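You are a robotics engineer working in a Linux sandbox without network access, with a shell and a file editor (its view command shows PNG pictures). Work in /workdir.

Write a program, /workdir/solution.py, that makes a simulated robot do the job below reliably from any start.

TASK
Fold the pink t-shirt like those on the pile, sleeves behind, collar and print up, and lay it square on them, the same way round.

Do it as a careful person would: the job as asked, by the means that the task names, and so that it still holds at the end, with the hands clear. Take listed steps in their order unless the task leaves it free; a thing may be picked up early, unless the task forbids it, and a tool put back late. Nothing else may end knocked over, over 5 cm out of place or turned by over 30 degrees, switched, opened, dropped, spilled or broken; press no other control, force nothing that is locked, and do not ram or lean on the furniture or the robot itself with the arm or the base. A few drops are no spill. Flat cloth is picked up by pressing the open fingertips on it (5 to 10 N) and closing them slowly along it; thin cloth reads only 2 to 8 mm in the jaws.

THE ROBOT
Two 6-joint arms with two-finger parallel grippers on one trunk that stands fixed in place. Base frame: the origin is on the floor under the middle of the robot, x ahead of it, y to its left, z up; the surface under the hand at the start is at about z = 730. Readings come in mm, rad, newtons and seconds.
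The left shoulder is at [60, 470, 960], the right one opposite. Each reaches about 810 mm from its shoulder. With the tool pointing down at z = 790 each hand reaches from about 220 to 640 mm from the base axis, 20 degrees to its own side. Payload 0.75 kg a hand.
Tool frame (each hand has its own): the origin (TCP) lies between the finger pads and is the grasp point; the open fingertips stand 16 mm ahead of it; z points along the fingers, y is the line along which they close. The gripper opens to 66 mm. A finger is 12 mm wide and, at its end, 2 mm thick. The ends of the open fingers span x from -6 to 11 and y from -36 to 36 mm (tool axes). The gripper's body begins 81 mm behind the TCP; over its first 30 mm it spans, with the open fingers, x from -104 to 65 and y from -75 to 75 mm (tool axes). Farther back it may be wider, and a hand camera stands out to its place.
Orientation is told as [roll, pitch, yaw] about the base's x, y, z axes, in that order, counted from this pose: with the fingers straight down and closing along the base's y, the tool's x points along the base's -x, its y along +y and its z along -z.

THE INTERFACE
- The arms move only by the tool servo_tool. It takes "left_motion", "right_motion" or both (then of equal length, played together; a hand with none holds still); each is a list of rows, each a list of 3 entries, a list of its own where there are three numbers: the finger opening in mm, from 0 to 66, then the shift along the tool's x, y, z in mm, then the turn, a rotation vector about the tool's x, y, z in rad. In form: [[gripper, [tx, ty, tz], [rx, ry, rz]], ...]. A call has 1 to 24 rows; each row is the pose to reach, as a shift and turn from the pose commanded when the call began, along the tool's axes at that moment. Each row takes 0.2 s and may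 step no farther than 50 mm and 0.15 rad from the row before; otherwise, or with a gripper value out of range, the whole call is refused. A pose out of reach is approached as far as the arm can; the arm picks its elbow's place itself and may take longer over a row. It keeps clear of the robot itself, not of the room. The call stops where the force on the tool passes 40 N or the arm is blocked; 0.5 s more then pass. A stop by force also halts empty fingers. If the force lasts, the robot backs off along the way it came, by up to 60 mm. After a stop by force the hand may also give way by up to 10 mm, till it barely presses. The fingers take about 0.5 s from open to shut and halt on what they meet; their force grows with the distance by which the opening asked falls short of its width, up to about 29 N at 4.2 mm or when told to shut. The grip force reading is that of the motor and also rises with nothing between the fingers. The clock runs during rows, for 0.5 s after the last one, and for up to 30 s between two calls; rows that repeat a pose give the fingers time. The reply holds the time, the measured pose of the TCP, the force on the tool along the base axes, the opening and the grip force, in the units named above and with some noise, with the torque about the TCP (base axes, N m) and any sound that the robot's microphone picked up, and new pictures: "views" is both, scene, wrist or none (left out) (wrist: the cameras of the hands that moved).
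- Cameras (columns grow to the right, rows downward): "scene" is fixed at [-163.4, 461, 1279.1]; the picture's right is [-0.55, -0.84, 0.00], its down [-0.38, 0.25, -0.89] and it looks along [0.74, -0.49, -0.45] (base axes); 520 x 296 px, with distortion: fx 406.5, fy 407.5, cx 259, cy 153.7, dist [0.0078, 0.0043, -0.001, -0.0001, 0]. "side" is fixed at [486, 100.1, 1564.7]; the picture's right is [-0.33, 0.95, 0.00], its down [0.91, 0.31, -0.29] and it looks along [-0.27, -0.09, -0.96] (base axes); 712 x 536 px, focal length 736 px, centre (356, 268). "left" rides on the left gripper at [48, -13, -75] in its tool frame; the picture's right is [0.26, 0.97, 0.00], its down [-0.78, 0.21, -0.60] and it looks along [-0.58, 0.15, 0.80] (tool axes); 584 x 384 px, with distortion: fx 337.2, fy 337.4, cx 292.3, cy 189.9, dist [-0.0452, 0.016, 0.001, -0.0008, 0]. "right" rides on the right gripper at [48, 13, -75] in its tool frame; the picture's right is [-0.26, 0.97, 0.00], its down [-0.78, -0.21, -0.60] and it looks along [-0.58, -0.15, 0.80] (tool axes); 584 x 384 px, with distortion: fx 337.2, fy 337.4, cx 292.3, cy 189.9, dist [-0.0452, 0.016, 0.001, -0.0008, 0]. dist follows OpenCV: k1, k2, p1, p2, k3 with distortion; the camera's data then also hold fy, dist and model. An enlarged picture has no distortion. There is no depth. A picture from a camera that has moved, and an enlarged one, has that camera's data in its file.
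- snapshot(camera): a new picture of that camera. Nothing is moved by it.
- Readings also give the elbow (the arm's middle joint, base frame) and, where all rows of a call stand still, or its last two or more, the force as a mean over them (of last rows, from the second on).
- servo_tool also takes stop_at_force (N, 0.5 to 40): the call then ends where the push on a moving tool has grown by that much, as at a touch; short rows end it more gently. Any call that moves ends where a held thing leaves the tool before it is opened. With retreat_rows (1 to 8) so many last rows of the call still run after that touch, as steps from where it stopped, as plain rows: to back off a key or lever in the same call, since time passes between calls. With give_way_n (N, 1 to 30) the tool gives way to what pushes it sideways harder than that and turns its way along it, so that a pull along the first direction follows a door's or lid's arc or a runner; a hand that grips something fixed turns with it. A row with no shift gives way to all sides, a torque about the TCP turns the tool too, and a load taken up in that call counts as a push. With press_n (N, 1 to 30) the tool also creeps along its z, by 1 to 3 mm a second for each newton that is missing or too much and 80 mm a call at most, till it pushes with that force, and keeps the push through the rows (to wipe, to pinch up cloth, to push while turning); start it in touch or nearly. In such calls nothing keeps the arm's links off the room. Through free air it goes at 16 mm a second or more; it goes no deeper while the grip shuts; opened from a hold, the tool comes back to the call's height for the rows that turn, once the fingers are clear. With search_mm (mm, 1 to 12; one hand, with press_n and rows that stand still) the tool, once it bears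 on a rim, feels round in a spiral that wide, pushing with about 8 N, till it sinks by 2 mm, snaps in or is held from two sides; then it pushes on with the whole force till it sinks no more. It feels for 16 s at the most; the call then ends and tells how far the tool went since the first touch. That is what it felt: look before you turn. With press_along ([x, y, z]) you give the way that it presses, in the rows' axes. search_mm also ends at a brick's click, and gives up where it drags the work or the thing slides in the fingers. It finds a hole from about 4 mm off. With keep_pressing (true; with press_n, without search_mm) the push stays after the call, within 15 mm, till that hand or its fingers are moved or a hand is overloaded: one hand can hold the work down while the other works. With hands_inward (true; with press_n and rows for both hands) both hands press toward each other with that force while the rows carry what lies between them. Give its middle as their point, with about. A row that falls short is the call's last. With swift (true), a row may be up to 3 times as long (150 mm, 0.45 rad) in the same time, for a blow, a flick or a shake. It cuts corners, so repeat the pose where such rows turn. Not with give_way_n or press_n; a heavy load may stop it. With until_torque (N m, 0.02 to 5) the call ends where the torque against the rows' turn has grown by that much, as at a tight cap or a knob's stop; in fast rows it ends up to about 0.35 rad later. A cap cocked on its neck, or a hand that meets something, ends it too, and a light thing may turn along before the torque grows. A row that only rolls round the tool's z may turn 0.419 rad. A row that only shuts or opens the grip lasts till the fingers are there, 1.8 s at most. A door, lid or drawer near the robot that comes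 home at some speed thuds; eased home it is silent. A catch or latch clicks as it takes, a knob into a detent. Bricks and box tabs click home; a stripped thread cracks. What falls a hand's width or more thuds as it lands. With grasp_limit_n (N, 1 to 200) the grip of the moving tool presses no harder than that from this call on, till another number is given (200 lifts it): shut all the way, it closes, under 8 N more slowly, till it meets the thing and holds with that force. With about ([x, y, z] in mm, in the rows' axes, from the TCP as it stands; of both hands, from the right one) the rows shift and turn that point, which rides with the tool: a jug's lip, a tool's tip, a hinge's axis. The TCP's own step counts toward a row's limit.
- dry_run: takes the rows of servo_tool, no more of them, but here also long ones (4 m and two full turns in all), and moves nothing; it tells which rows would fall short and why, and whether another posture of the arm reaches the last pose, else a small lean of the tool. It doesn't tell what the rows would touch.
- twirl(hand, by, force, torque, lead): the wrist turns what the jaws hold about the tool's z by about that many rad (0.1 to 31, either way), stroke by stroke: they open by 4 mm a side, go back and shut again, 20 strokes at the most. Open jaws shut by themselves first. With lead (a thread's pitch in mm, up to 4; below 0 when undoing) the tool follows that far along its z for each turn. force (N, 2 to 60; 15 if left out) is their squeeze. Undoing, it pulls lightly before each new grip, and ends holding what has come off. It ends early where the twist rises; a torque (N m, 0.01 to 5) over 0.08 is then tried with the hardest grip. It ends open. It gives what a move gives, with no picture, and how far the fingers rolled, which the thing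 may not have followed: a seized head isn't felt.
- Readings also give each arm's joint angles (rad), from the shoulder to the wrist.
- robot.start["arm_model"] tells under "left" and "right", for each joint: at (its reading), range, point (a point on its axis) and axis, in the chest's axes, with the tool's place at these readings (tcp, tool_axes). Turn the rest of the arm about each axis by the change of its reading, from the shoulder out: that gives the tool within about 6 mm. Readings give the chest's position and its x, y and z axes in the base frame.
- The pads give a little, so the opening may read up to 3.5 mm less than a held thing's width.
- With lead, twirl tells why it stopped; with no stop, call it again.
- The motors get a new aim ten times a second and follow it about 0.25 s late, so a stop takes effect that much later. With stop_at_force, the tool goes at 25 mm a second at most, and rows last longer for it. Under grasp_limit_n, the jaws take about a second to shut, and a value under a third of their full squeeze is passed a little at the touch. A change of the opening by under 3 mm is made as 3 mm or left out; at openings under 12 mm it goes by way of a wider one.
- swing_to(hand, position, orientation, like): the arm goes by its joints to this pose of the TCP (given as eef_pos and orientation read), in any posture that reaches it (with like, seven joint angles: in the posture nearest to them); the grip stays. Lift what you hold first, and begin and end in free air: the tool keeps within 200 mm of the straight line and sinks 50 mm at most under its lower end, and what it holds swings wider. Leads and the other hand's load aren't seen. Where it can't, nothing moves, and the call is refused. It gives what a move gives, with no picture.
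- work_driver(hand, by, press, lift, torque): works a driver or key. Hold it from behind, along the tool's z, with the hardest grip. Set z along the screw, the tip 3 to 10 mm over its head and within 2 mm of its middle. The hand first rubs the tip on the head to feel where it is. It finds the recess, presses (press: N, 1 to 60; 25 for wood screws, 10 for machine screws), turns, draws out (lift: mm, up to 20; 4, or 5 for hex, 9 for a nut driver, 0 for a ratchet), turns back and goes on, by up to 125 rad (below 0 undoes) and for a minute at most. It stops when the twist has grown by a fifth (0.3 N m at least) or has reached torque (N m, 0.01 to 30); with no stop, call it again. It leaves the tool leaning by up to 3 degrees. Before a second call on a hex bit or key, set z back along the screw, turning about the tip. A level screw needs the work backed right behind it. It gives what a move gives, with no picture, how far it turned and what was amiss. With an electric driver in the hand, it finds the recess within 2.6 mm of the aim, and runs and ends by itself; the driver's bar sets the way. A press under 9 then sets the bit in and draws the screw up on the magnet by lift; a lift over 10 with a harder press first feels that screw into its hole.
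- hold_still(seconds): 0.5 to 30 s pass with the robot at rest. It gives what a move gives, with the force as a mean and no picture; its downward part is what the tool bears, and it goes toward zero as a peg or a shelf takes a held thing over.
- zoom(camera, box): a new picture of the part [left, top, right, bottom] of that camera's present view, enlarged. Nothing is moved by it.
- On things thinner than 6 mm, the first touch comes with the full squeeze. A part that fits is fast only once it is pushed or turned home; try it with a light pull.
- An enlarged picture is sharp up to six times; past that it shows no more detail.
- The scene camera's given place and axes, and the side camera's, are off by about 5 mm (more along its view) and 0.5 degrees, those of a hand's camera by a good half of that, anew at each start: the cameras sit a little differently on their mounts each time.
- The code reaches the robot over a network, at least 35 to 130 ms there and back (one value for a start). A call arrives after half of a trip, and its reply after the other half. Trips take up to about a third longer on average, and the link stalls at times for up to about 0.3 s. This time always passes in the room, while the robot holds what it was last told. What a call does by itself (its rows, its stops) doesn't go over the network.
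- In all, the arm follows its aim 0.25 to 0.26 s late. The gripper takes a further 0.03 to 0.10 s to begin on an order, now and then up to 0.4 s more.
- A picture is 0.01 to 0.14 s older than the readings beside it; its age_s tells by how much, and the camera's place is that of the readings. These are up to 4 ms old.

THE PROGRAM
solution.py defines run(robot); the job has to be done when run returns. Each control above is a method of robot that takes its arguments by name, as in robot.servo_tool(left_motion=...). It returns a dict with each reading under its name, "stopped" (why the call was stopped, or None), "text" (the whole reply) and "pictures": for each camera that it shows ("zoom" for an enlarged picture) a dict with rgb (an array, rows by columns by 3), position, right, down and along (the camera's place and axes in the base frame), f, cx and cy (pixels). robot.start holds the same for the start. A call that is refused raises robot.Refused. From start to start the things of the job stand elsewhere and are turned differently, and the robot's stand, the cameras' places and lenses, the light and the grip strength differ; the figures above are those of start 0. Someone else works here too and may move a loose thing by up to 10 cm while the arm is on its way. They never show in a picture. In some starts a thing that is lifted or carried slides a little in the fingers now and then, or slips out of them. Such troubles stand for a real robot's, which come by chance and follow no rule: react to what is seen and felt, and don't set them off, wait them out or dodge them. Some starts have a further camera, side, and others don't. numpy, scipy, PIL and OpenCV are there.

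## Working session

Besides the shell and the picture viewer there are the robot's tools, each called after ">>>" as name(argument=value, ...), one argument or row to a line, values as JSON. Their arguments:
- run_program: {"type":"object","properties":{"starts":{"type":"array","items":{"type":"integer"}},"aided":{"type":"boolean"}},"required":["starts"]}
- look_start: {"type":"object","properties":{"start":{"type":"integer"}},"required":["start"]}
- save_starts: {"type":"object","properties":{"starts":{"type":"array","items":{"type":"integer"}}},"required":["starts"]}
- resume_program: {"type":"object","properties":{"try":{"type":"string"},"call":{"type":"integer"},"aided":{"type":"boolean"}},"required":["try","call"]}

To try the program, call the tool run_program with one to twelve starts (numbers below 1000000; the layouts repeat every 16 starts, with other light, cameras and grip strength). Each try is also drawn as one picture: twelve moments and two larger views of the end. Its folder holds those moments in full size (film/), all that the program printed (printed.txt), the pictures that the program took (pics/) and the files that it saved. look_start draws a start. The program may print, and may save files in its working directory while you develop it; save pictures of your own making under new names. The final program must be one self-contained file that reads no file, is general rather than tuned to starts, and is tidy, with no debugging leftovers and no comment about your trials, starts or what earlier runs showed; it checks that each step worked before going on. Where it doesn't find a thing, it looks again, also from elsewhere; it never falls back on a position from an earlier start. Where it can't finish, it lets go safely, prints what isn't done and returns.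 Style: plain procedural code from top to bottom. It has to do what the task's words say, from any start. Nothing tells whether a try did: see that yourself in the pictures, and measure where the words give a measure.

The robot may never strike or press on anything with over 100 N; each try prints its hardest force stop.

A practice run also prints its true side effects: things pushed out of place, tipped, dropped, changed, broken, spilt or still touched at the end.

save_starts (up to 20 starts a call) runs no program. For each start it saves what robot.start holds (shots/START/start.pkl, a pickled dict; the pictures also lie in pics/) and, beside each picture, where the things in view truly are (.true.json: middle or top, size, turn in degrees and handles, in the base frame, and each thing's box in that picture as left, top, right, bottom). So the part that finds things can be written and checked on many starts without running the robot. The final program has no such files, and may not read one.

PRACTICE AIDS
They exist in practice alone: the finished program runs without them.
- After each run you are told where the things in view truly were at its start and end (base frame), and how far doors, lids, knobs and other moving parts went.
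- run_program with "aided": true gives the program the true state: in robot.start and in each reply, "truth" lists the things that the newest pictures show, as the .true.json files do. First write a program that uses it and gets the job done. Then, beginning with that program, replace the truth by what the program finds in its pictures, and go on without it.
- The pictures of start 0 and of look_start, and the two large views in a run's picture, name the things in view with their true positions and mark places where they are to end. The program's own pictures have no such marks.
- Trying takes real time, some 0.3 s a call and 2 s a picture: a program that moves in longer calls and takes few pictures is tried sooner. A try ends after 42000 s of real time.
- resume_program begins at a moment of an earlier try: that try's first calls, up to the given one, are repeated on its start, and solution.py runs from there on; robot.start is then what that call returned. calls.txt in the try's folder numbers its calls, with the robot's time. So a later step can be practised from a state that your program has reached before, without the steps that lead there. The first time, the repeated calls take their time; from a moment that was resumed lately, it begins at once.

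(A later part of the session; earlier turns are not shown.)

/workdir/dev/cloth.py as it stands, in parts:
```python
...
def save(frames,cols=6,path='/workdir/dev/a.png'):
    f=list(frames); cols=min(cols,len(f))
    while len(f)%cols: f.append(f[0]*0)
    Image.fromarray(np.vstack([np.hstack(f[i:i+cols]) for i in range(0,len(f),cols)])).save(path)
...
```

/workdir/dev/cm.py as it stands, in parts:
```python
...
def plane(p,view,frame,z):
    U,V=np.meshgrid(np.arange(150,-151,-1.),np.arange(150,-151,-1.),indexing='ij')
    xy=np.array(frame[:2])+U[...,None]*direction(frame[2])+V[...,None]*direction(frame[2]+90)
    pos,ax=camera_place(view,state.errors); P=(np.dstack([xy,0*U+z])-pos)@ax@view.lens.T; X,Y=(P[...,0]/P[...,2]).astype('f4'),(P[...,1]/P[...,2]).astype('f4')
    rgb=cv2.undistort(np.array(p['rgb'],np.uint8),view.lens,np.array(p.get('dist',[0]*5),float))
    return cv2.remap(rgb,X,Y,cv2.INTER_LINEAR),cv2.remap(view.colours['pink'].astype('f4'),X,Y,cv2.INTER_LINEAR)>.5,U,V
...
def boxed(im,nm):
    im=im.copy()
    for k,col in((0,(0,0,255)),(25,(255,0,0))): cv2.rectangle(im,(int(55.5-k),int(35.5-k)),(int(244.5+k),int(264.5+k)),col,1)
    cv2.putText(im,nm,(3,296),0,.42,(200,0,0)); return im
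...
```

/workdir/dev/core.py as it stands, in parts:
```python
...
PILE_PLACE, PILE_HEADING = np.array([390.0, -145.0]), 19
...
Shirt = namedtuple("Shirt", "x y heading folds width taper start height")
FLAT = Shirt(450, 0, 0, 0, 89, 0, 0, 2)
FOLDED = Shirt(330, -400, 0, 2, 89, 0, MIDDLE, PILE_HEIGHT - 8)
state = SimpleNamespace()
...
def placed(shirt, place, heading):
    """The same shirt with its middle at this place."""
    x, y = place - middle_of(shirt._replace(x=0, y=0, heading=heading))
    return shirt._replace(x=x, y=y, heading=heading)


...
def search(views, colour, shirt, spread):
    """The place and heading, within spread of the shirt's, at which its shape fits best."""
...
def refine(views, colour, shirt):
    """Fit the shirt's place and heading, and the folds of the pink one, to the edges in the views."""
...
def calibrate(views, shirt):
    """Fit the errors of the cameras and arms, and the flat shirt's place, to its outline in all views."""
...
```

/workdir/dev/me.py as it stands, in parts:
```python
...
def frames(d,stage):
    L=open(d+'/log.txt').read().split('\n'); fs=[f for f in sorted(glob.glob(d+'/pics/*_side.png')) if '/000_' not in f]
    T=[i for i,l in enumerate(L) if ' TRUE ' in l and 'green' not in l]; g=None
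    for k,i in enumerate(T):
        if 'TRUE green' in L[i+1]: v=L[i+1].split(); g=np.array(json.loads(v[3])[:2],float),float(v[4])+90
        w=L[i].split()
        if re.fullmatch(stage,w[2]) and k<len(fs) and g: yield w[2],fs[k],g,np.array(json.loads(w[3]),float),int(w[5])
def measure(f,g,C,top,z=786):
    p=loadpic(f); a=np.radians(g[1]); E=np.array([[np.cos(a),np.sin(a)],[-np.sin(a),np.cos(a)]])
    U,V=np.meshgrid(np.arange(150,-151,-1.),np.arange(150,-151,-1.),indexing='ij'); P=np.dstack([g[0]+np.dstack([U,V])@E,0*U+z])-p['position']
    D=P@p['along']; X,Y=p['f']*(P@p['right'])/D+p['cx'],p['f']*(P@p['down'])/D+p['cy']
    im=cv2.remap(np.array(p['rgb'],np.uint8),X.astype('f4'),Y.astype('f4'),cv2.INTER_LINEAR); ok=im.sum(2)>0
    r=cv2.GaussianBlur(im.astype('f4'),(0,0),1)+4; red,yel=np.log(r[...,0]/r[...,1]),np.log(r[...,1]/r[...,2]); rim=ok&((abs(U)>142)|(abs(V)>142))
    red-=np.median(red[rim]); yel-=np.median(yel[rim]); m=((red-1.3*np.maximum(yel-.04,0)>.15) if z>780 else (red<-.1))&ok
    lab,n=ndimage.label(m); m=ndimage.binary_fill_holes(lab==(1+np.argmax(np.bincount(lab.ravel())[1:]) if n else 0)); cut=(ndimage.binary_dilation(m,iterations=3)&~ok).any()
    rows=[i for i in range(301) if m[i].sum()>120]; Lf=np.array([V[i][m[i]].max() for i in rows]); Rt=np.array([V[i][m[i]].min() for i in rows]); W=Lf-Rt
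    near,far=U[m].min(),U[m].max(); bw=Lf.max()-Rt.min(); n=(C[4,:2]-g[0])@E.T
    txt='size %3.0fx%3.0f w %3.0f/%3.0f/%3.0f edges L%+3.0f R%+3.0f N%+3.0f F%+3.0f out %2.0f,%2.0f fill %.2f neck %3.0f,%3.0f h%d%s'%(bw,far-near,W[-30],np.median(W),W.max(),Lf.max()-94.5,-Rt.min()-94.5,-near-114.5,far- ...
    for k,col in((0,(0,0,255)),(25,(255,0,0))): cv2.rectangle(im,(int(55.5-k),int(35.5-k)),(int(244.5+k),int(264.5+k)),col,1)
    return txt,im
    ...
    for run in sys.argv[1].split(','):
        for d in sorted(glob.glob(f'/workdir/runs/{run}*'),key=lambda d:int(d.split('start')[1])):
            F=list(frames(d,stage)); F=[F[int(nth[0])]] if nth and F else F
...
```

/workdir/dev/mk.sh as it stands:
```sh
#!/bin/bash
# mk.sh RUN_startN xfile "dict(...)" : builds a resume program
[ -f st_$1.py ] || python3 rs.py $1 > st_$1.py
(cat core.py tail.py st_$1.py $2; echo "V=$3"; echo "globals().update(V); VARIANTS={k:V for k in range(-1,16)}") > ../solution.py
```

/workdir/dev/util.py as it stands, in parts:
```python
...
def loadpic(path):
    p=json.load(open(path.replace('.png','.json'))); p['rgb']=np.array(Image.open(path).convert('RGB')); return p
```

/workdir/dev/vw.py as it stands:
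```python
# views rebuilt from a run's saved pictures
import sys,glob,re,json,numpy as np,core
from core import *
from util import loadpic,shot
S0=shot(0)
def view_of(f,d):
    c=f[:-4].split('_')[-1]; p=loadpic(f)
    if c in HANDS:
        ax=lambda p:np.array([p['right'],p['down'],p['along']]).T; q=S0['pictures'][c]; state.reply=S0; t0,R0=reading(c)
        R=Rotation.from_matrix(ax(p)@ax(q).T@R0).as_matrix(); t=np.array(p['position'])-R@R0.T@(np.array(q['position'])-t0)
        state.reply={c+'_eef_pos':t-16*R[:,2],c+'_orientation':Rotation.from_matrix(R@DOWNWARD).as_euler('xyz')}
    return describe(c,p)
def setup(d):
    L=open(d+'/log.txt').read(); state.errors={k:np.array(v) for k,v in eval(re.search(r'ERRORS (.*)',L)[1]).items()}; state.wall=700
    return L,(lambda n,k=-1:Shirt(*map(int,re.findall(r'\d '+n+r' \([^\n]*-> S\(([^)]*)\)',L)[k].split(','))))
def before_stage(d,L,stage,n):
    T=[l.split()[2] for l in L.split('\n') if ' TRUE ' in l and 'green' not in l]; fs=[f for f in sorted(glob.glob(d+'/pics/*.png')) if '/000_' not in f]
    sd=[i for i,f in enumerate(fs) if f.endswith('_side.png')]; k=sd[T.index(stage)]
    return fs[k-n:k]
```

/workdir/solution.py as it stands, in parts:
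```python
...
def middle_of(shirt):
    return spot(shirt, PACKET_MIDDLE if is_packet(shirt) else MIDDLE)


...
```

View /workdir/dev/a.png

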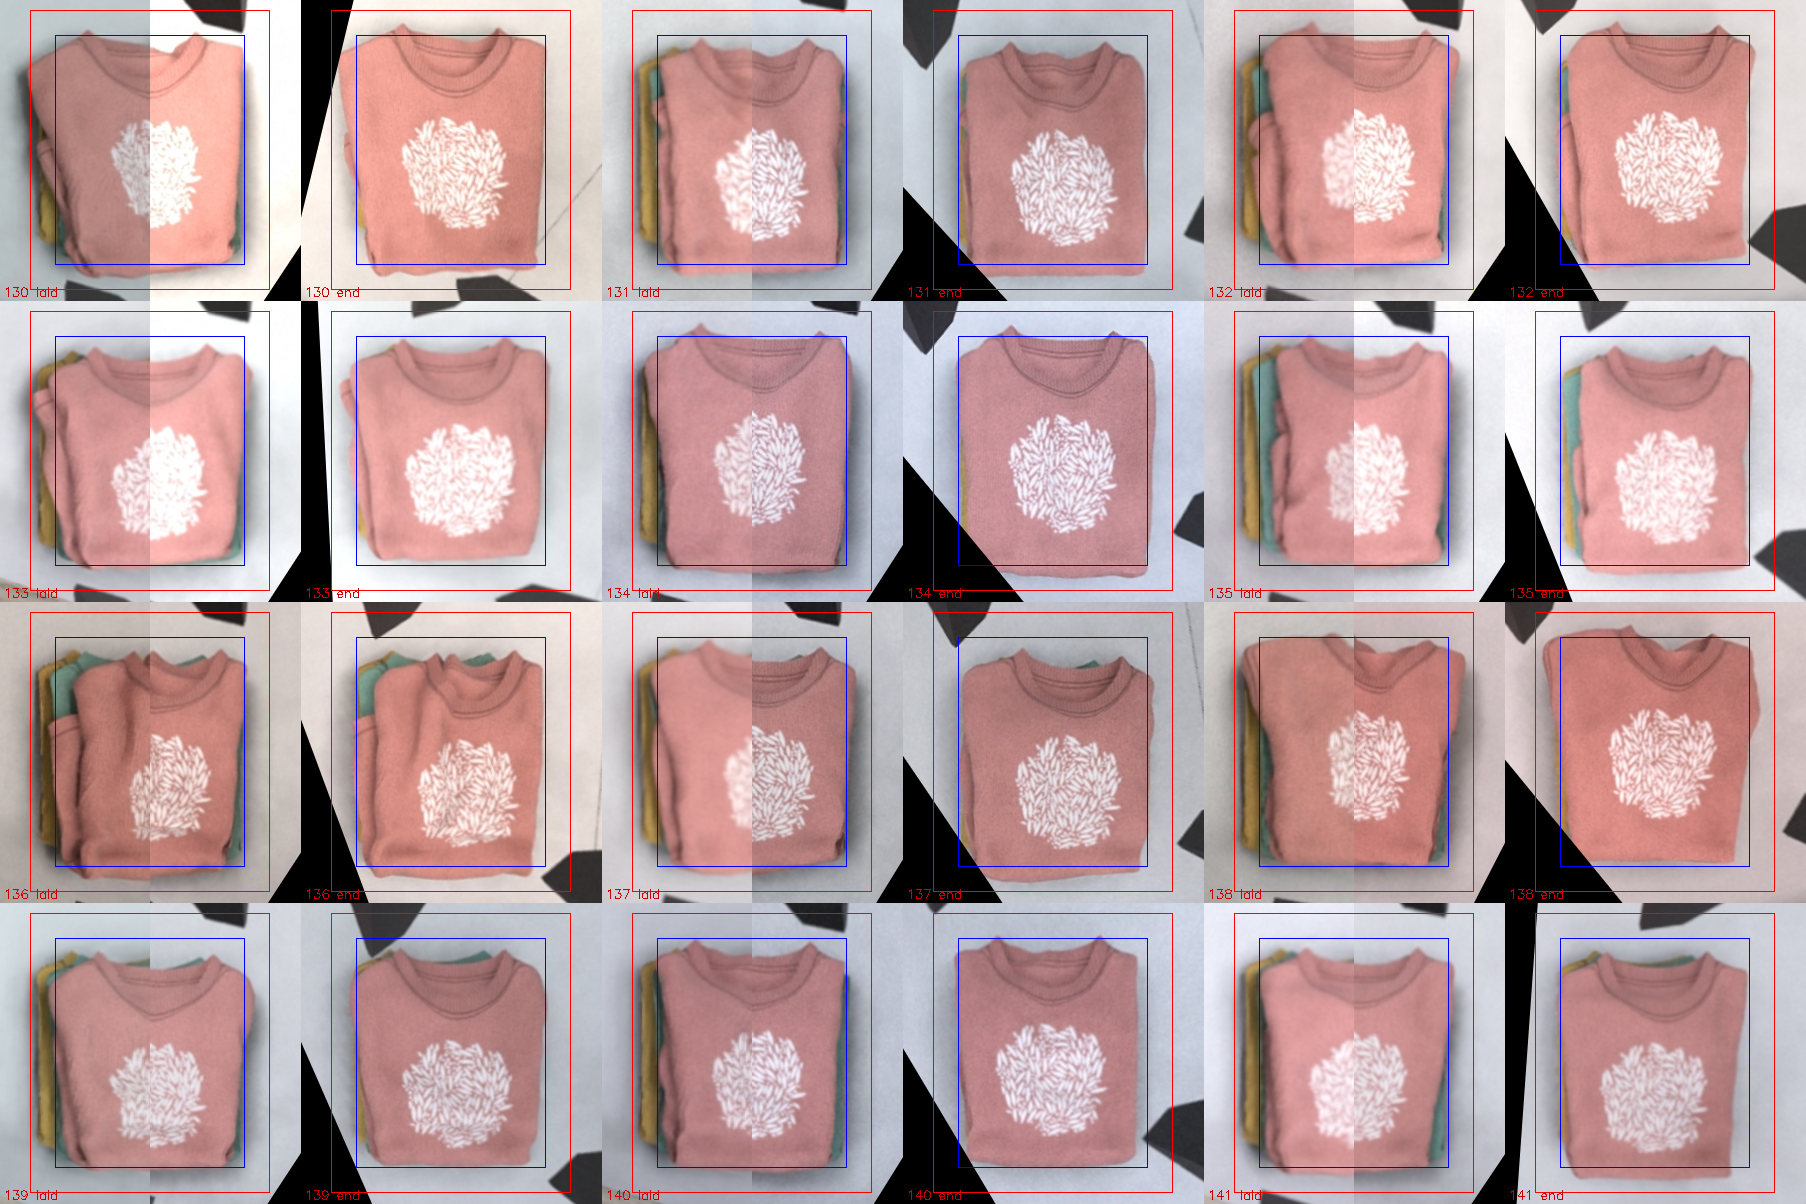

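```bash
cd /workdir/dev; cat xn.py; echo ------; cat xl.py; echo -----; sed -n '/^def square_up/,/^def lay_on/p' core.py; tail -32 ../runs/052_start138/calls.txt | head -0; awk '{print $1,$2,$4}' ../runs/052_start138/calls.txt | sed -n '100,163p' | tr '\n' ';'; nproc
```

```text
def profile(pile):
    views=look_at({h:above(middle_of(pile)+(0,s*55),PILE_HEIGHT+22) for h,s in HANDS.items()},330,0)+take_views(['scene'])
    u,v=np.meshgrid(np.arange(245,430,20),np.arange(-140,141,2),indexing='ij'); seen=evidence(views,'pink',PILE_HEIGHT+14)
    P=(spot(pile,u,v)-GRID[0,0])/CELL; m=ndimage.map_coordinates(seen,[P[...,0],P[...,1]],order=1)>0
    print('L',*['%3d'%x for x in np.where(m,v,0).max(1)],' R',*['%3d'%x for x in -np.where(m,v,0).min(1)])
def nudge(pile,us,depth,z,tilt,gap):
    def beside(v):
        return {hand:(spot(pile,us[hand=='right'],side*v),tool_axes(pile.heading-side*90,tilt)) for hand,side in HANDS.items()}
    hover(beside(140),gap,PILE_HEIGHT); descend(beside(140),gap,z)
    for stops in ([(115,z)]*2,[(depth,z)]*2,[(depth,z)]*2,[(107,z+3),(127,z+15),(132,90),(132,130)]):
        play({hand:[(above(beside(v)[hand][0],h),beside(v)[hand][1],gap) for v,h in stops] for hand in HANDS})
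def resumed(robot):
    restore(robot)
    for a in NUDGES:
        nudge(PILE,*a); profile(PILE); clear('stand_clear')
------
def resumed(robot):
    restore(robot); pile=state.pile=PILE
    top,landed,low,down=((spot(pile,PACKET_MIDDLE+a),PILE_HEIGHT+h,pile.heading) for a,h in PATH)
    if PATH[0][0]!=135: carry_strip([(spot(pile,PACKET_MIDDLE+135),PILE_HEIGHT+280,pile.heading),top],APART,20,TILTS[0],12)
    carry_strip([top,landed],APART,15,TILTS[0],12,per_call=2)
    carry_strip([landed,low],APART,24,TILTS[1],12,per_call=4)
    carry_strip([low,down],APART,18,PINCH_TILT,12,per_call=3)
    let_go(HANDS); square_up(pile); stand_clear()
-----
def square_up(pile):
    """Nudge both sides of the folded shirt in line with the pile's."""
    def beside(v):
        return {hand: (spot(pile, PACKET_MIDDLE + 45, side * v), tool_axes(pile.heading - side * 90, 12)) for hand, side in HANDS.items()}

    gap = 46
    hover(beside(140), gap, PILE_HEIGHT)
    descend(beside(140), gap, 37)
    for stops in ([(115, 37)] * 2, [(92, 37)] * 2, [(92, 37)] * 2, [(107, 40), (127, 52), (132, 90), (132, 130)]):
        play({hand: [(above(beside(v)[hand][0], height), beside(v)[hand][1], gap) for v, height in stops] for hand in HANDS})


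def lay_on_pile(shirt):
100 105.3 servo_tool;101 106.5 servo_tool;102 107.6 servo_tool;103 108.8 servo_tool;104 111.0 servo_tool;105 111.0 snapshot;106 113.4 servo_tool;107 113.5 snapshot;108 113.6 snapshot;109 114.7 servo_tool;110 115.7 servo_tool;111 116.8 servo_tool;112 118.0 servo_tool;113 119.3 servo_tool;114 120.5 servo_tool;115 122.7 servo_tool;116 122.8 snapshot;117 125.7 servo_tool;118 125.8 snapshot;119 125.8 snapshot;120 125.9 snapshot;121 126.0 snapshot;122 126.1 snapshot;123 127.0 servo_tool;124 128.0 servo_tool;125 129.2 servo_tool;126 130.3 servo_tool;127 143.9 servo_tool;128 145.0 servo_tool;129 146.7 servo_tool;130 150.7 servo_tool;131 151.7 servo_tool;132 152.7 servo_tool;133 153.6 servo_tool;134 154.6 servo_tool;135 155.3 servo_tool;136 156.6 servo_tool;137 157.7 servo_tool;138 158.8 servo_tool;139 160.1 servo_tool;140 161.2 servo_tool;141 162.3 servo_tool;142 163.8 servo_tool;143 165.4 servo_tool;144 166.5 servo_tool;145 167.5 servo_tool;146 168.4 servo_tool;147 169.4 servo_tool;148 170.9 servo_tool;149 172.2 servo_tool;150 174.7 servo_tool;151 174.7 snapshot;152 174.8 snapshot;153 174.8 snapshot;154 177.4 servo_tool;155 182.3 servo_tool;156 183.4 servo_tool;157 184.5 servo_tool;158 185.4 servo_tool;159 187.6 servo_tool;160 189.0 servo_tool;161 191.7 servo_tool;162 191.7 snapshot;163 195.7 servo_tool;2
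```

```bash
cd /workdir/dev && rm -f a.png; python3 me.py 048_start95,049_start116,050_start129,050_start119,049_start113,049_start111 'carry|held|lay_on_pile' | tail -50 | cut -c1-110 | awk 'NR%7>3 || NR%7==0'; python3 -c "
import cv2;a=cv2.imread('a.png');print(a.shape)"
```

```text
Traceback (most recent call last):
  File "/workdir/dev/me.py", line 31, in <module>
    t,im=measure(f,g,C,top); nm=d.split('/')[-1].replace('start',''); note=open(d+'/printed.txt').readline().strip().replace("'",'').split('{')[-1][:-1].replace(' ','').replace('_TILT','')[:44]
         ~~~~~~~^^^^^^^^^^^
  File "/workdir/dev/me.py", line 21, in measure
    near,far=U[m].min(),U[m].max(); bw=Lf.max()-Rt.min(); n=(C[4,:2]-g[0])@E.T
                                       ~~~~~~^^
ValueError: zero-size array to reduction operation maximum which has no identity
[ WARN:0@0.006] global loadsave.cpp:275 findDecoder imread_('a.png'): can't open/read file: check file path/integrity
Traceback (most recent call last):
  File "<string>", line 2, in <module>
    import cv2;a=cv2.imread('a.png');print(a.shape)
                                           ^^^^^^^
AttributeError: 'NoneType' object has no attribute 'shape'
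```

```bash
cd /workdir/dev && cat > sq.py <<'E'
import sys,glob
from me import *
rows=[]
for nm in sys.argv[1].split(','):
    d='/workdir/runs/'+nm; F=list(frames(d,sys.argv[2] if len(sys.argv)>2 else 'carry|held|lay_on_pile')); F=F[-int(sys.argv[3]):] if len(sys.argv)>3 else F; ims=[]
    for tag,f,g,C,top in F:
        p=loadpic(f); a=np.radians(g[1]); E=np.array([[np.cos(a),np.sin(a)],[-np.sin(a),np.cos(a)]])
        U,V=np.meshgrid(np.arange(170,-151,-1.),np.arange(170,-171,-1.),indexing='ij'); P=np.dstack([g[0]+np.dstack([U,V])@E,0*U+786])-p['position']
        D=P@p['along']; X,Y=p['f']*(P@p['right'])/D+p['cx'],p['f']*(P@p['down'])/D+p['cy']
        im=cv2.remap(np.array(p['rgb'],np.uint8),X.astype('f4'),Y.astype('f4'),cv2.INTER_LINEAR); cv2.rectangle(im,(76,56),(264,284),(255,0,0),1)
        cv2.putText(im,nm.replace('start','')+' '+tag,(3,316),0,.42,(255,255,0)); ims.append(im)
    rows.append(np.hstack(ims))
w=max(r.shape[1] for r in rows); Image.fromarray(np.vstack([np.pad(r,((0,0),(0,w-r.shape[1]),(0,0))) for r in rows])).save('a.png')
E
rm -f a.png; python3 sq.py 048_start95,049_start116,050_start129,049_start113,049_start111 'carry|held|lay_on_pile' 6
```

```text
(no output)
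```

View /workdir/dev/a.png

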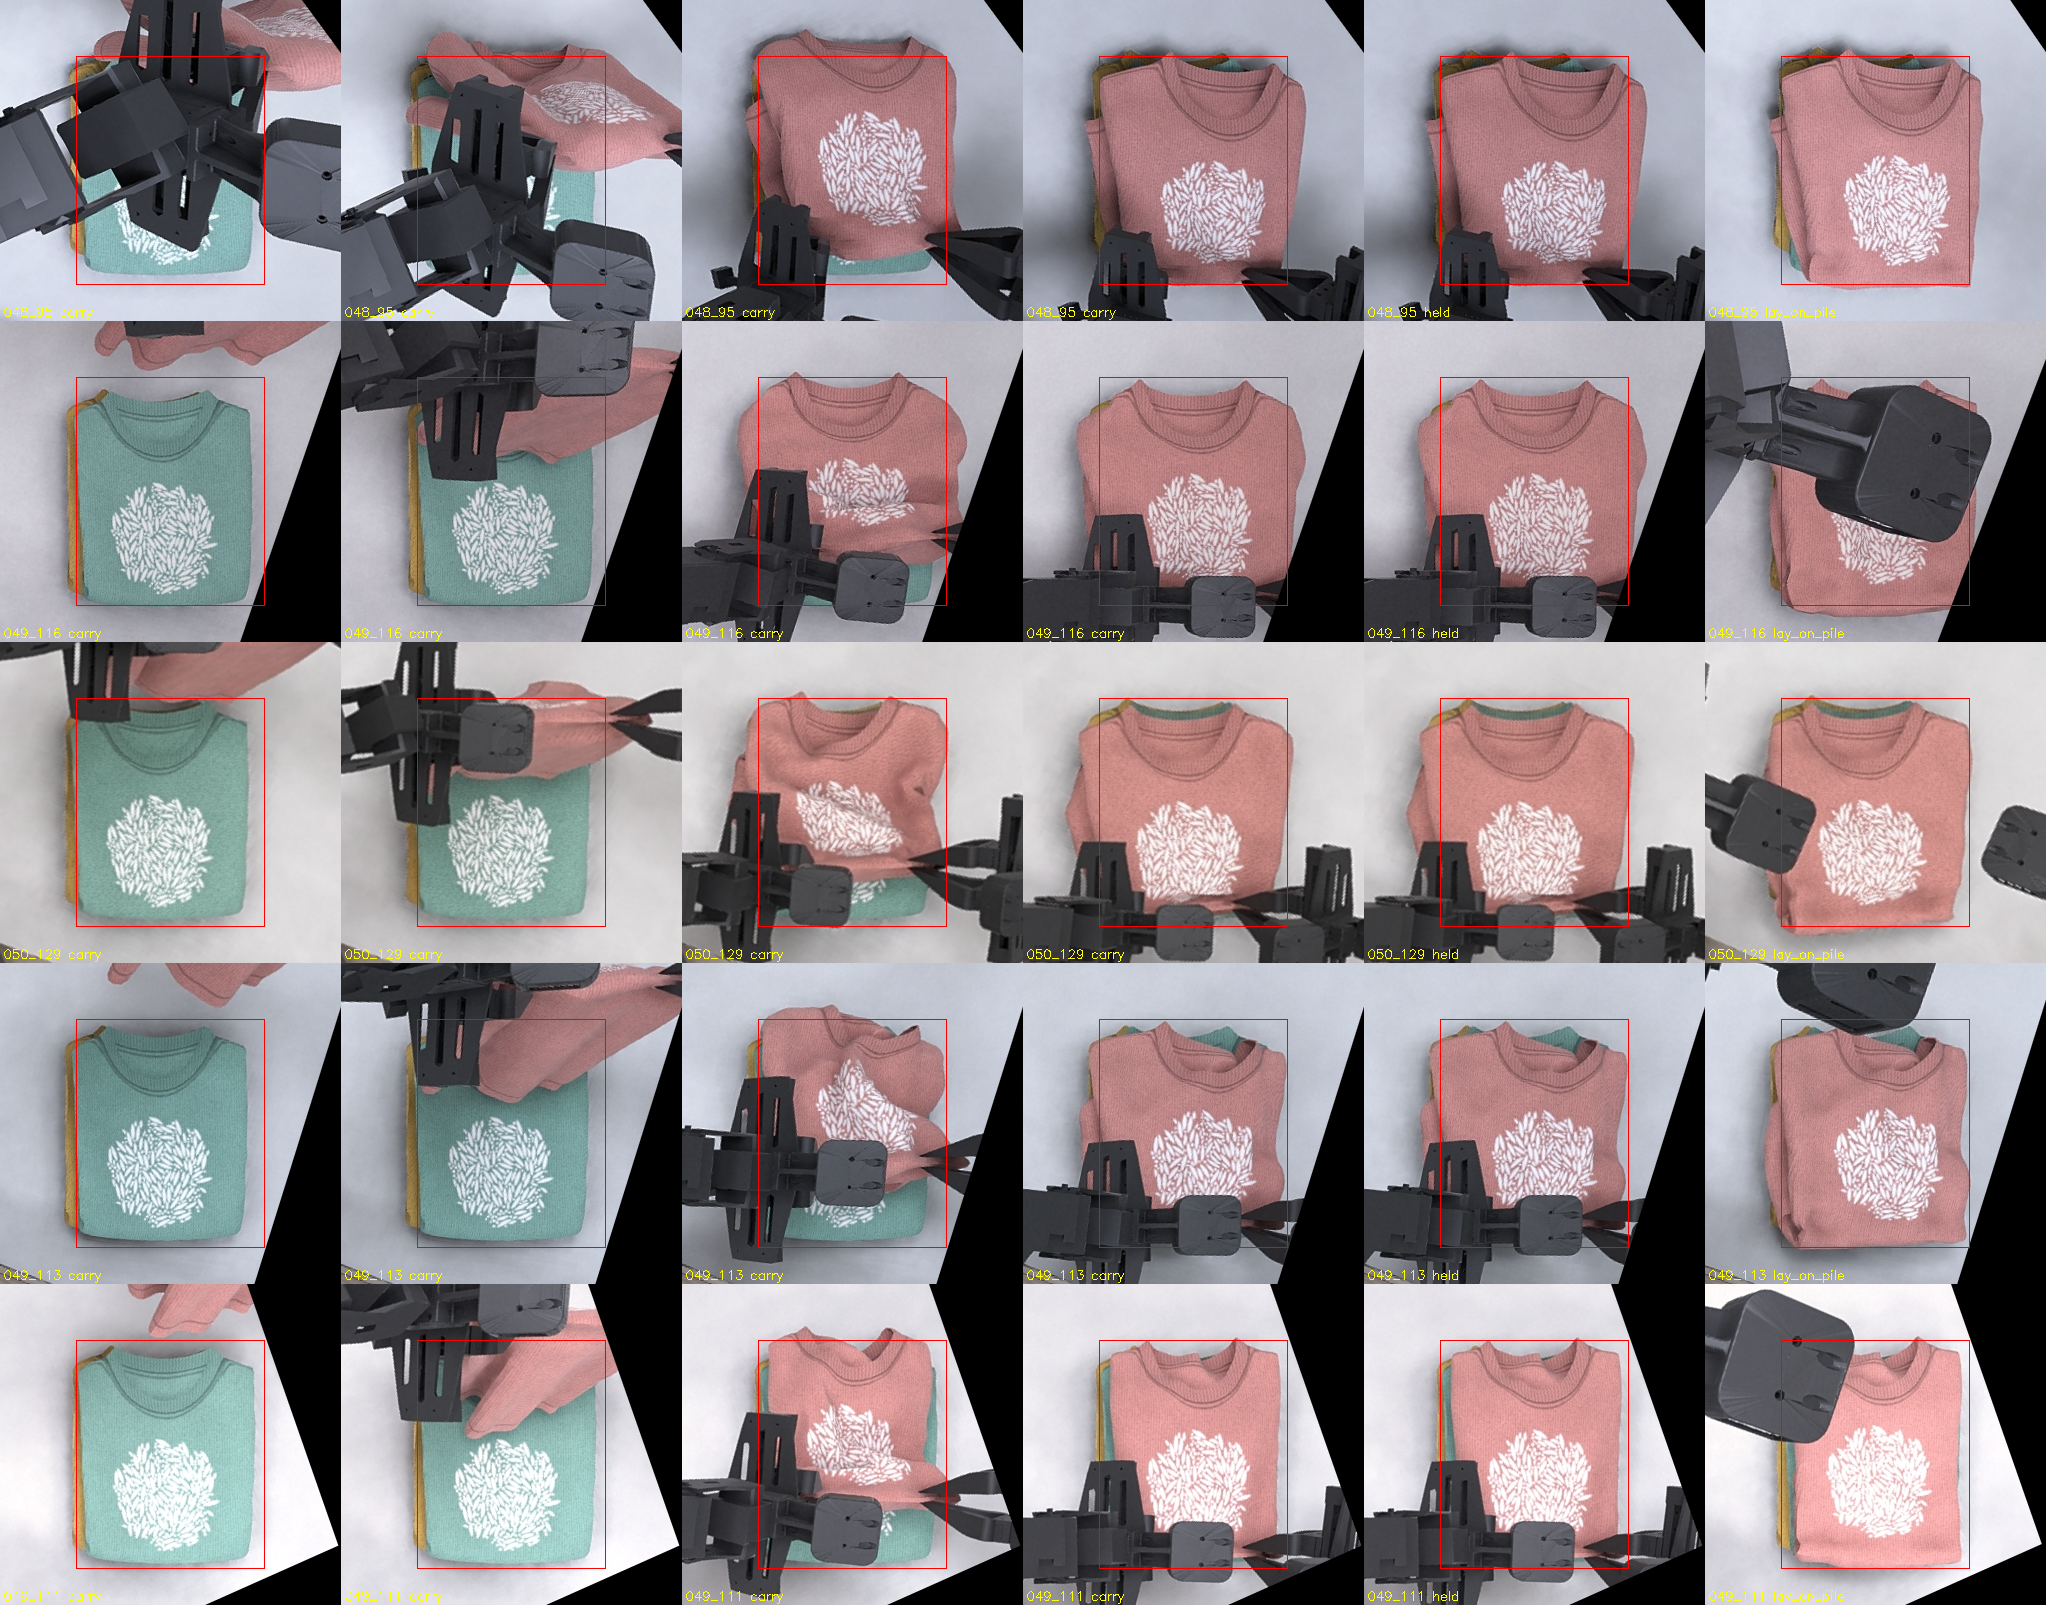

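```bash
cd /workdir/dev && cat > rc.py <<'E'
# rc.py RUN_startN -> literals of a clean run; prints the call number of the look after laying on stderr
from vw import *
d='/workdir/runs/'+sys.argv[1]; fs=[f for f in sorted(glob.glob(d+'/pics/*.png')) if '/000_' not in f]; cam=[f[:-4].split('_')[-1] for f in fs]
state.wall=700; state.errors={"left": np.zeros(15), "right": np.zeros(15), "scene": np.zeros(6)}
V=[view_of(f,d) for f in fs[:10]]; flat=calibrate(V[3:],search(V[3:],'pink',search(V[:3],'pink',FLAT,45),12))
high=lambda i:json.load(open(fs[i][:-4]+'.json'))['position'][2]>1020
k=max(i for i in range(len(fs)-2) if cam[i:i+3]==['left','right','scene'] and high(i) and high(i+1))
j=max(i for i in range(k) if cam[i]=='right' and high(i) and cam[i-1]!='left' and cam[i+1]!='scene')
v=[view_of(fs[j],d)]; pile=refine(v,'green',search(v,'green',placed(FOLDED,PILE_PLACE,PILE_HEADING),45))
S=lambda s:'Shirt(%s)'%','.join('%.1f'%x if i!=3 else str(x) for i,x in enumerate(s))
print(f"ERR={ {k:np.round(v,5).tolist() for k,v in state.errors.items()} }\nFLAT0={S(flat)}\nPILE={S(pile)}")
C=[l.split() for l in open(d+'/calls.txt')]; n=max(i for i in range(len(C)-2) if all(c[3]=='snapshot' for c in C[i:i+3]))
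print(sys.argv[1],'look call',C[n+2][0],file=sys.stderr)
E
for s in 138 130 133 136; do python3 rc.py 052_start$s > st_052_start$s.py; done
./mk.sh 052_start138 xn.py "dict(NUDGES=[((405,405),80,47,12,46),((405,405),68,47,12,46)])"
```

```text
052_start138 look call 153
052_start130 look call 129
052_start133 look call 149
052_start136 look call 141
```

>>> resume_program(
  try="052_start138",
  call=153,
  aided=true,
)

```text
start 138: the program ran to its end; ended at 205 s after 29 calls; force stops 0; side effects: shirt pile was pushed out of place; picture: runs/053_start138/film.png
truly, at the start (base frame, mm): stencilled pink t-shirt middle [424.0, 167.0, 732.0], its own corners (two of the hem, then the upper outer ends) [[194.0, 335.0, 732.0], [191.0, 2.0, 732.0], [537.0, -86.0, 733.0], [541.0, 418.0, 733.0]], the middle of its top edge [627.0, 166.0, 732.0], 100% lying open; folded green t-shirt middle [399.0, -294.0, 761.0], turned -107.0 degrees; folded yellow t-shirt middle [408.0, -292.0, 740.0], turned -110.0 degrees
truly, at the end (base frame, mm): stencilled pink t-shirt middle [383.0, -159.0, 787.0], its own corners (two of the hem, then the upper outer ends) [[415.0, -126.0, 773.0], [442.0, -197.0, 782.0], [449.0, -124.0, 782.0], [467.0, -138.0, 773.0]], the middle of its top edge [483.0, -167.0, 773.0], 29% lying open; shut orange tin middle [308.0, -608.0, 740.0], turned -110.0 degrees; shut purple tin middle [250.0, -670.0, 740.0], turned -78.0 degrees; shut green tin middle [357.0, -675.0, 740.0], turned -85.0 degrees; folded green t-shirt middle [387.0, -162.0, 761.0], turned -79.0 degrees; folded yellow t-shirt middle [397.0, -150.0, 740.0], turned -81.0 degrees
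L 8 {'NUDGES': [((405, 405), 80, 47, 12, 46), ((405, 405), 68, 47, 12, 46)]}
L  84  86  88  90  94  96  98 106 114 110  R  86  84  90  94  92  98 102 102 104  98
L  84  86  90  90  96  96 100 106 114 110  R  86  84  90  94  92  92  96 100  98  96
t 205.2
```

```bash
cd /workdir/dev; ls ../runs | tail -3; cut -c1-120 ../runs/053_start138/log.txt | head -40; rm -f a.png; python3 me.py 053 stand_clear
```

```text
052_start140
052_start141
053_start138
177.6     . 10  l[424,-11,855]w45.6/0F[-7,9,-1] r[486,-275,852]w45.9/0F[-5,-2,0]
178.8     . 3  l[430,-9,797]w45.6/0F[-1,0,2] r[493,-276,797]w45.9/0F[1,1,3]
179.7     . 2  l[429,-6,778]w45.6/0F[0,-1,2] r[488,-278,777]w45.9/0F[1,1,2]
180.7     . 2  l[435,-24,772]w45.6/0F[-8,10,1] r[479,-257,774]w45.9/0F[-2,-2,2]
181.5     . 2  l[437,-47,775]w45.6/0F[-5,7,1] r[472,-222,774]w45.9/0F[-6,-4,1] None ['left hand out of reach, approached
182.3     . 1  l[437,-47,774]w45.6/0F[-7,9,2] r[476,-219,777]w45.9/0F[-4,-3,2] None ['left hand out of reach, approached
183.1     . 2  l[438,-48,773]w45.6/0F[4,-5,0] r[478,-219,777]w45.9/0F[0,0,2] None ['left hand out of reach, approached a
183.8     . 1  l[437,-48,772]w45.6/0F[3,-3,0] r[477,-219,776]w45.9/0F[2,1,0] None ['left hand out of reach, approached a
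185.2     . 4  l[423,-10,845]w45.6/0F[0,1,-3] r[478,-267,848]w45.9/0F[-1,-1,-3]
187.6     . 9  l[271,74,1135]w65.7/0F[0,0,-4] r[344,-275,1118]w66.0/0F[-1,-2,-4]
190.2     . 9  l[330,326,1027]w65.7/0F[4,-2,3] r[299,-471,1026]w66.0/0F[4,0,3]
190.2   TRUE stand_clear [[415,-126,773],[445,-205,781],[448,-125,783],[467,-138,773],[482,-167,773]] [383,-160,787] 812
190.2   TRUE green [387,-162,761] -79.0
193.1     . 11  l[427,2,838]w45.6/0F[-7,8,0] r[485,-285,838]w45.9/0F[-6,-2,0]
194.2     . 2  l[432,-8,799]w45.6/0F[1,0,2] r[492,-275,797]w45.9/0F[0,0,1]
195.1     . 2  l[428,-5,778]w45.6/0F[2,-2,2] r[487,-276,779]w45.9/0F[1,2,2]
196.2     . 2  l[430,-26,770]w45.6/0F[-8,11,1] r[479,-258,774]w45.9/0F[-3,-2,2]
197.1     . 3  l[436,-46,773]w45.6/0F[-4,6,2] r[474,-235,773]w45.9/0F[-6,-3,2] None ['left hand out of reach, approached
197.9     . 1  l[436,-47,773]w45.6/0F[-6,9,2] r[472,-208,777]w45.9/0F[-6,-4,1] None ['left hand out of reach, approached
198.6     . 2  l[437,-48,772]w45.6/0F[4,-5,0] r[474,-208,777]w45.9/0F[-2,-2,1] None ['left hand out of reach, approached
200.0     . 4  l[424,-9,843]w45.6/0F[-1,0,-4] r[480,-265,847]w45.9/0F[-1,0,-3]
202.4     . 9  l[268,75,1132]w65.7/0F[0,0,-4] r[343,-276,1119]w66.0/0F[-1,-1,-4]
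205.2     . 9  l[331,327,1025]w65.7/0F[4,-3,2] r[301,-468,1023]w66.0/0F[5,1,3]
205.2   TRUE stand_clear [[415,-126,773],[442,-197,782],[449,-124,782],[467,-138,773],[483,-167,773]] [383,-159,787] 812
205.2   TRUE green [387,-162,761] -79.0
205.2 ERRORS {'left': [1.95018, 1.16511, 1.35876, -0.00268, -0.00031, -0.00036, -0.38884, 3.12181, 0.19355, 0.02111, -0.
205.2 errors [2,1,1,0,0,0,0,3,0,1,0,-1,-3,0,1] [-3,0,-1,0,0,0,0,-2,-2,-1,0,0,4,-2,4] [1,0,0,0,0,0]
053_138 stand_clear size 198x229 w 165/170/187 edges L +6 R +2 N -4 F +4 out 16,10 fill 0.70 neck  92,-23 h40 CUT NUDGES:[((405,405),80,47,12,46),((405,405),6
053_138 stand_clear size 196x228 w 165/169/186 edges L +6 R +0 N -4 F +4 out 16, 9 fill 0.71 neck  93,-23 h40 CUT NUDGES:[((405,405),80,47,12,46),((405,405),6
```

View /workdir/dev/a.png

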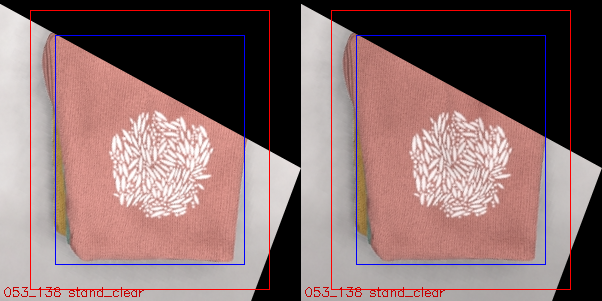

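```bash
cd /workdir/dev && grep -c "out of reach" ../runs/04[89]*/log.txt ../runs/050*/log.txt | grep -v ":0" | sed 's/.*runs.//' | tr '\n' ' '; ./mk.sh 052_start138 xn.py "dict(NUDGES=[((405,405),80,47,40,46),((405,405),68,47,40,46),((405,405),56,47,40,46)])"
```

```text
(no output)
```

>>> resume_program(
  try="052_start138",
  call=153,
  aided=true,
)

```text
start 138: the program ran to its end; ended at 219 s after 39 calls; force stops 0; side effects: shirt pile was pushed out of place; picture: runs/054_start138/film.png
truly, at the start (base frame, mm): stencilled pink t-shirt middle [424.0, 167.0, 732.0], its own corners (two of the hem, then the upper outer ends) [[194.0, 335.0, 732.0], [191.0, 2.0, 732.0], [537.0, -86.0, 733.0], [541.0, 418.0, 733.0]], the middle of its top edge [627.0, 166.0, 732.0], 100% lying open; folded green t-shirt middle [399.0, -294.0, 761.0], turned -107.0 degrees; folded yellow t-shirt middle [408.0, -292.0, 740.0], turned -110.0 degrees
truly, at the end (base frame, mm): stencilled pink t-shirt middle [376.0, -180.0, 788.0], its own corners (two of the hem, then the upper outer ends) [[411.0, -156.0, 773.0], [432.0, -219.0, 779.0], [444.0, -155.0, 781.0], [460.0, -174.0, 773.0]], the middle of its top edge [475.0, -202.0, 778.0], 26% lying open; shut orange tin middle [308.0, -608.0, 740.0], turned -110.0 degrees; shut purple tin middle [250.0, -670.0, 740.0], turned -78.0 degrees; shut green tin middle [357.0, -675.0, 740.0], turned -85.0 degrees; folded green t-shirt middle [378.0, -189.0, 761.0], turned -87.0 degrees; folded yellow t-shirt middle [394.0, -183.0, 740.0], turned -89.0 degrees
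L 8 {'NUDGES': [((405, 405), 80, 47, 40, 46), ((405, 405), 68, 47, 40, 46), ((405, 405), 56, 47, 40, 46)]}
L  84  86  86  86  92  92  94 102 112 108  R  86  90  94  94  98 102 106 106 106  98
L  80  82  82  84  86  86  88  92 104  94  R  90  90  96 100  98 102 102 100  96  86
L  74  72  72  70  72  72  68  72  84  64  R  98 100 104 108 108 114 102 104 100  92
t 219.3
```

```bash
cd /workdir/dev && cut -c1-100 ../runs/054_start138/log.txt | grep -v ERR | sed -n '3,7p;10,11p;14,18p;21,22p'; cat > wv.py <<'E'
# wv.py RUN_start ST -> rectified left/right wrist views of each look in a resumed nudge run
import sys
from cm import *
rows=[]
for nm in sys.argv[1].split(','):
    d='/workdir/runs/'+nm; src=open(d+'/solution.py').read(); state.errors={k:np.array(v) for k,v in eval(re.search(r'^ERR=(.*)',src,re.M)[1]).items()}; state.wall=700
    pile=eval(re.search(r'^PILE=(.*)',src,re.M)[1]); fr=(*middle_of(pile),pile.heading)
    fs=[f for f in sorted(glob.glob(d+'/pics/*.png')) if '/000_' not in f]; cam=[f[:-4].split('_')[-1] for f in fs]; ims=[]
    for k in [i for i in range(len(fs)-2) if cam[i:i+3]==['left','right','scene']][-int(sys.argv[2]) if len(sys.argv)>2 else 0:]:
        for i in(k,k+1): ims.append(boxed(plane(loadpic(fs[i]),view_of(fs[i],d),fr,786)[0],nm+' '+cam[i]))
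    rows.append(np.hstack(ims))
w=max(r.shape[1] for r in rows); Image.fromarray(np.vstack([np.pad(r,((0,0),(0,w-r.shape[1]),(0,0))) for r in rows])).save('a.png')
E
rm -f a.png; python3 wv.py 054_start138 3
```

```text
179.6     . 2  l[428,-5,775]w45.6/0F[-2,2,1] r[491,-277,779]w45.9/0F[-3,0,2]
180.6     . 2  l[434,-24,773]w45.6/0F[-6,5,2] r[484,-256,776]w45.9/0F[2,-1,0]
181.5     . 2  l[442,-63,776]w45.6/0F[-6,7,2] r[474,-219,775]w45.9/0F[3,0,0]
182.5     . 2  l[441,-63,776]w45.6/0F[-2,2,2] r[474,-220,775]w45.9/0F[4,2,-2]
184.0     . 4  l[426,-10,849]w45.6/0F[2,-3,-3] r[481,-269,851]w45.9/0F[0,0,-3]
189.1   TRUE stand_clear [[413,-130,773],[445,-209,778],[447,-128,782],[465,-143,773],[480,-171,773]
189.1   TRUE green [385,-166,761] -80.0
194.1     . 2  l[430,-8,779]w45.6/0F[-1,1,2] r[488,-278,777]w45.9/0F[1,0,2]
195.0     . 2  l[430,-28,775]w45.6/0F[-4,5,2] r[478,-253,773]w45.9/0F[3,0,0]
196.1     . 3  l[447,-70,777]w45.6/0F[-6,9,3] r[470,-214,774]w45.9/0F[-2,-1,0]
197.1     . 2  l[444,-74,777]w45.6/0F[-5,8,3] r[469,-206,775]w45.9/0F[-3,-1,-3]
198.6     . 4  l[421,-17,844]w45.6/0F[2,-3,-2] r[483,-265,855]w45.9/0F[-1,0,-4]
203.6   TRUE stand_clear [[411,-138,773],[443,-210,778],[445,-136,782],[462,-152,773],[478,-182,773]
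203.6   TRUE green [382,-173,761] -81.0
```

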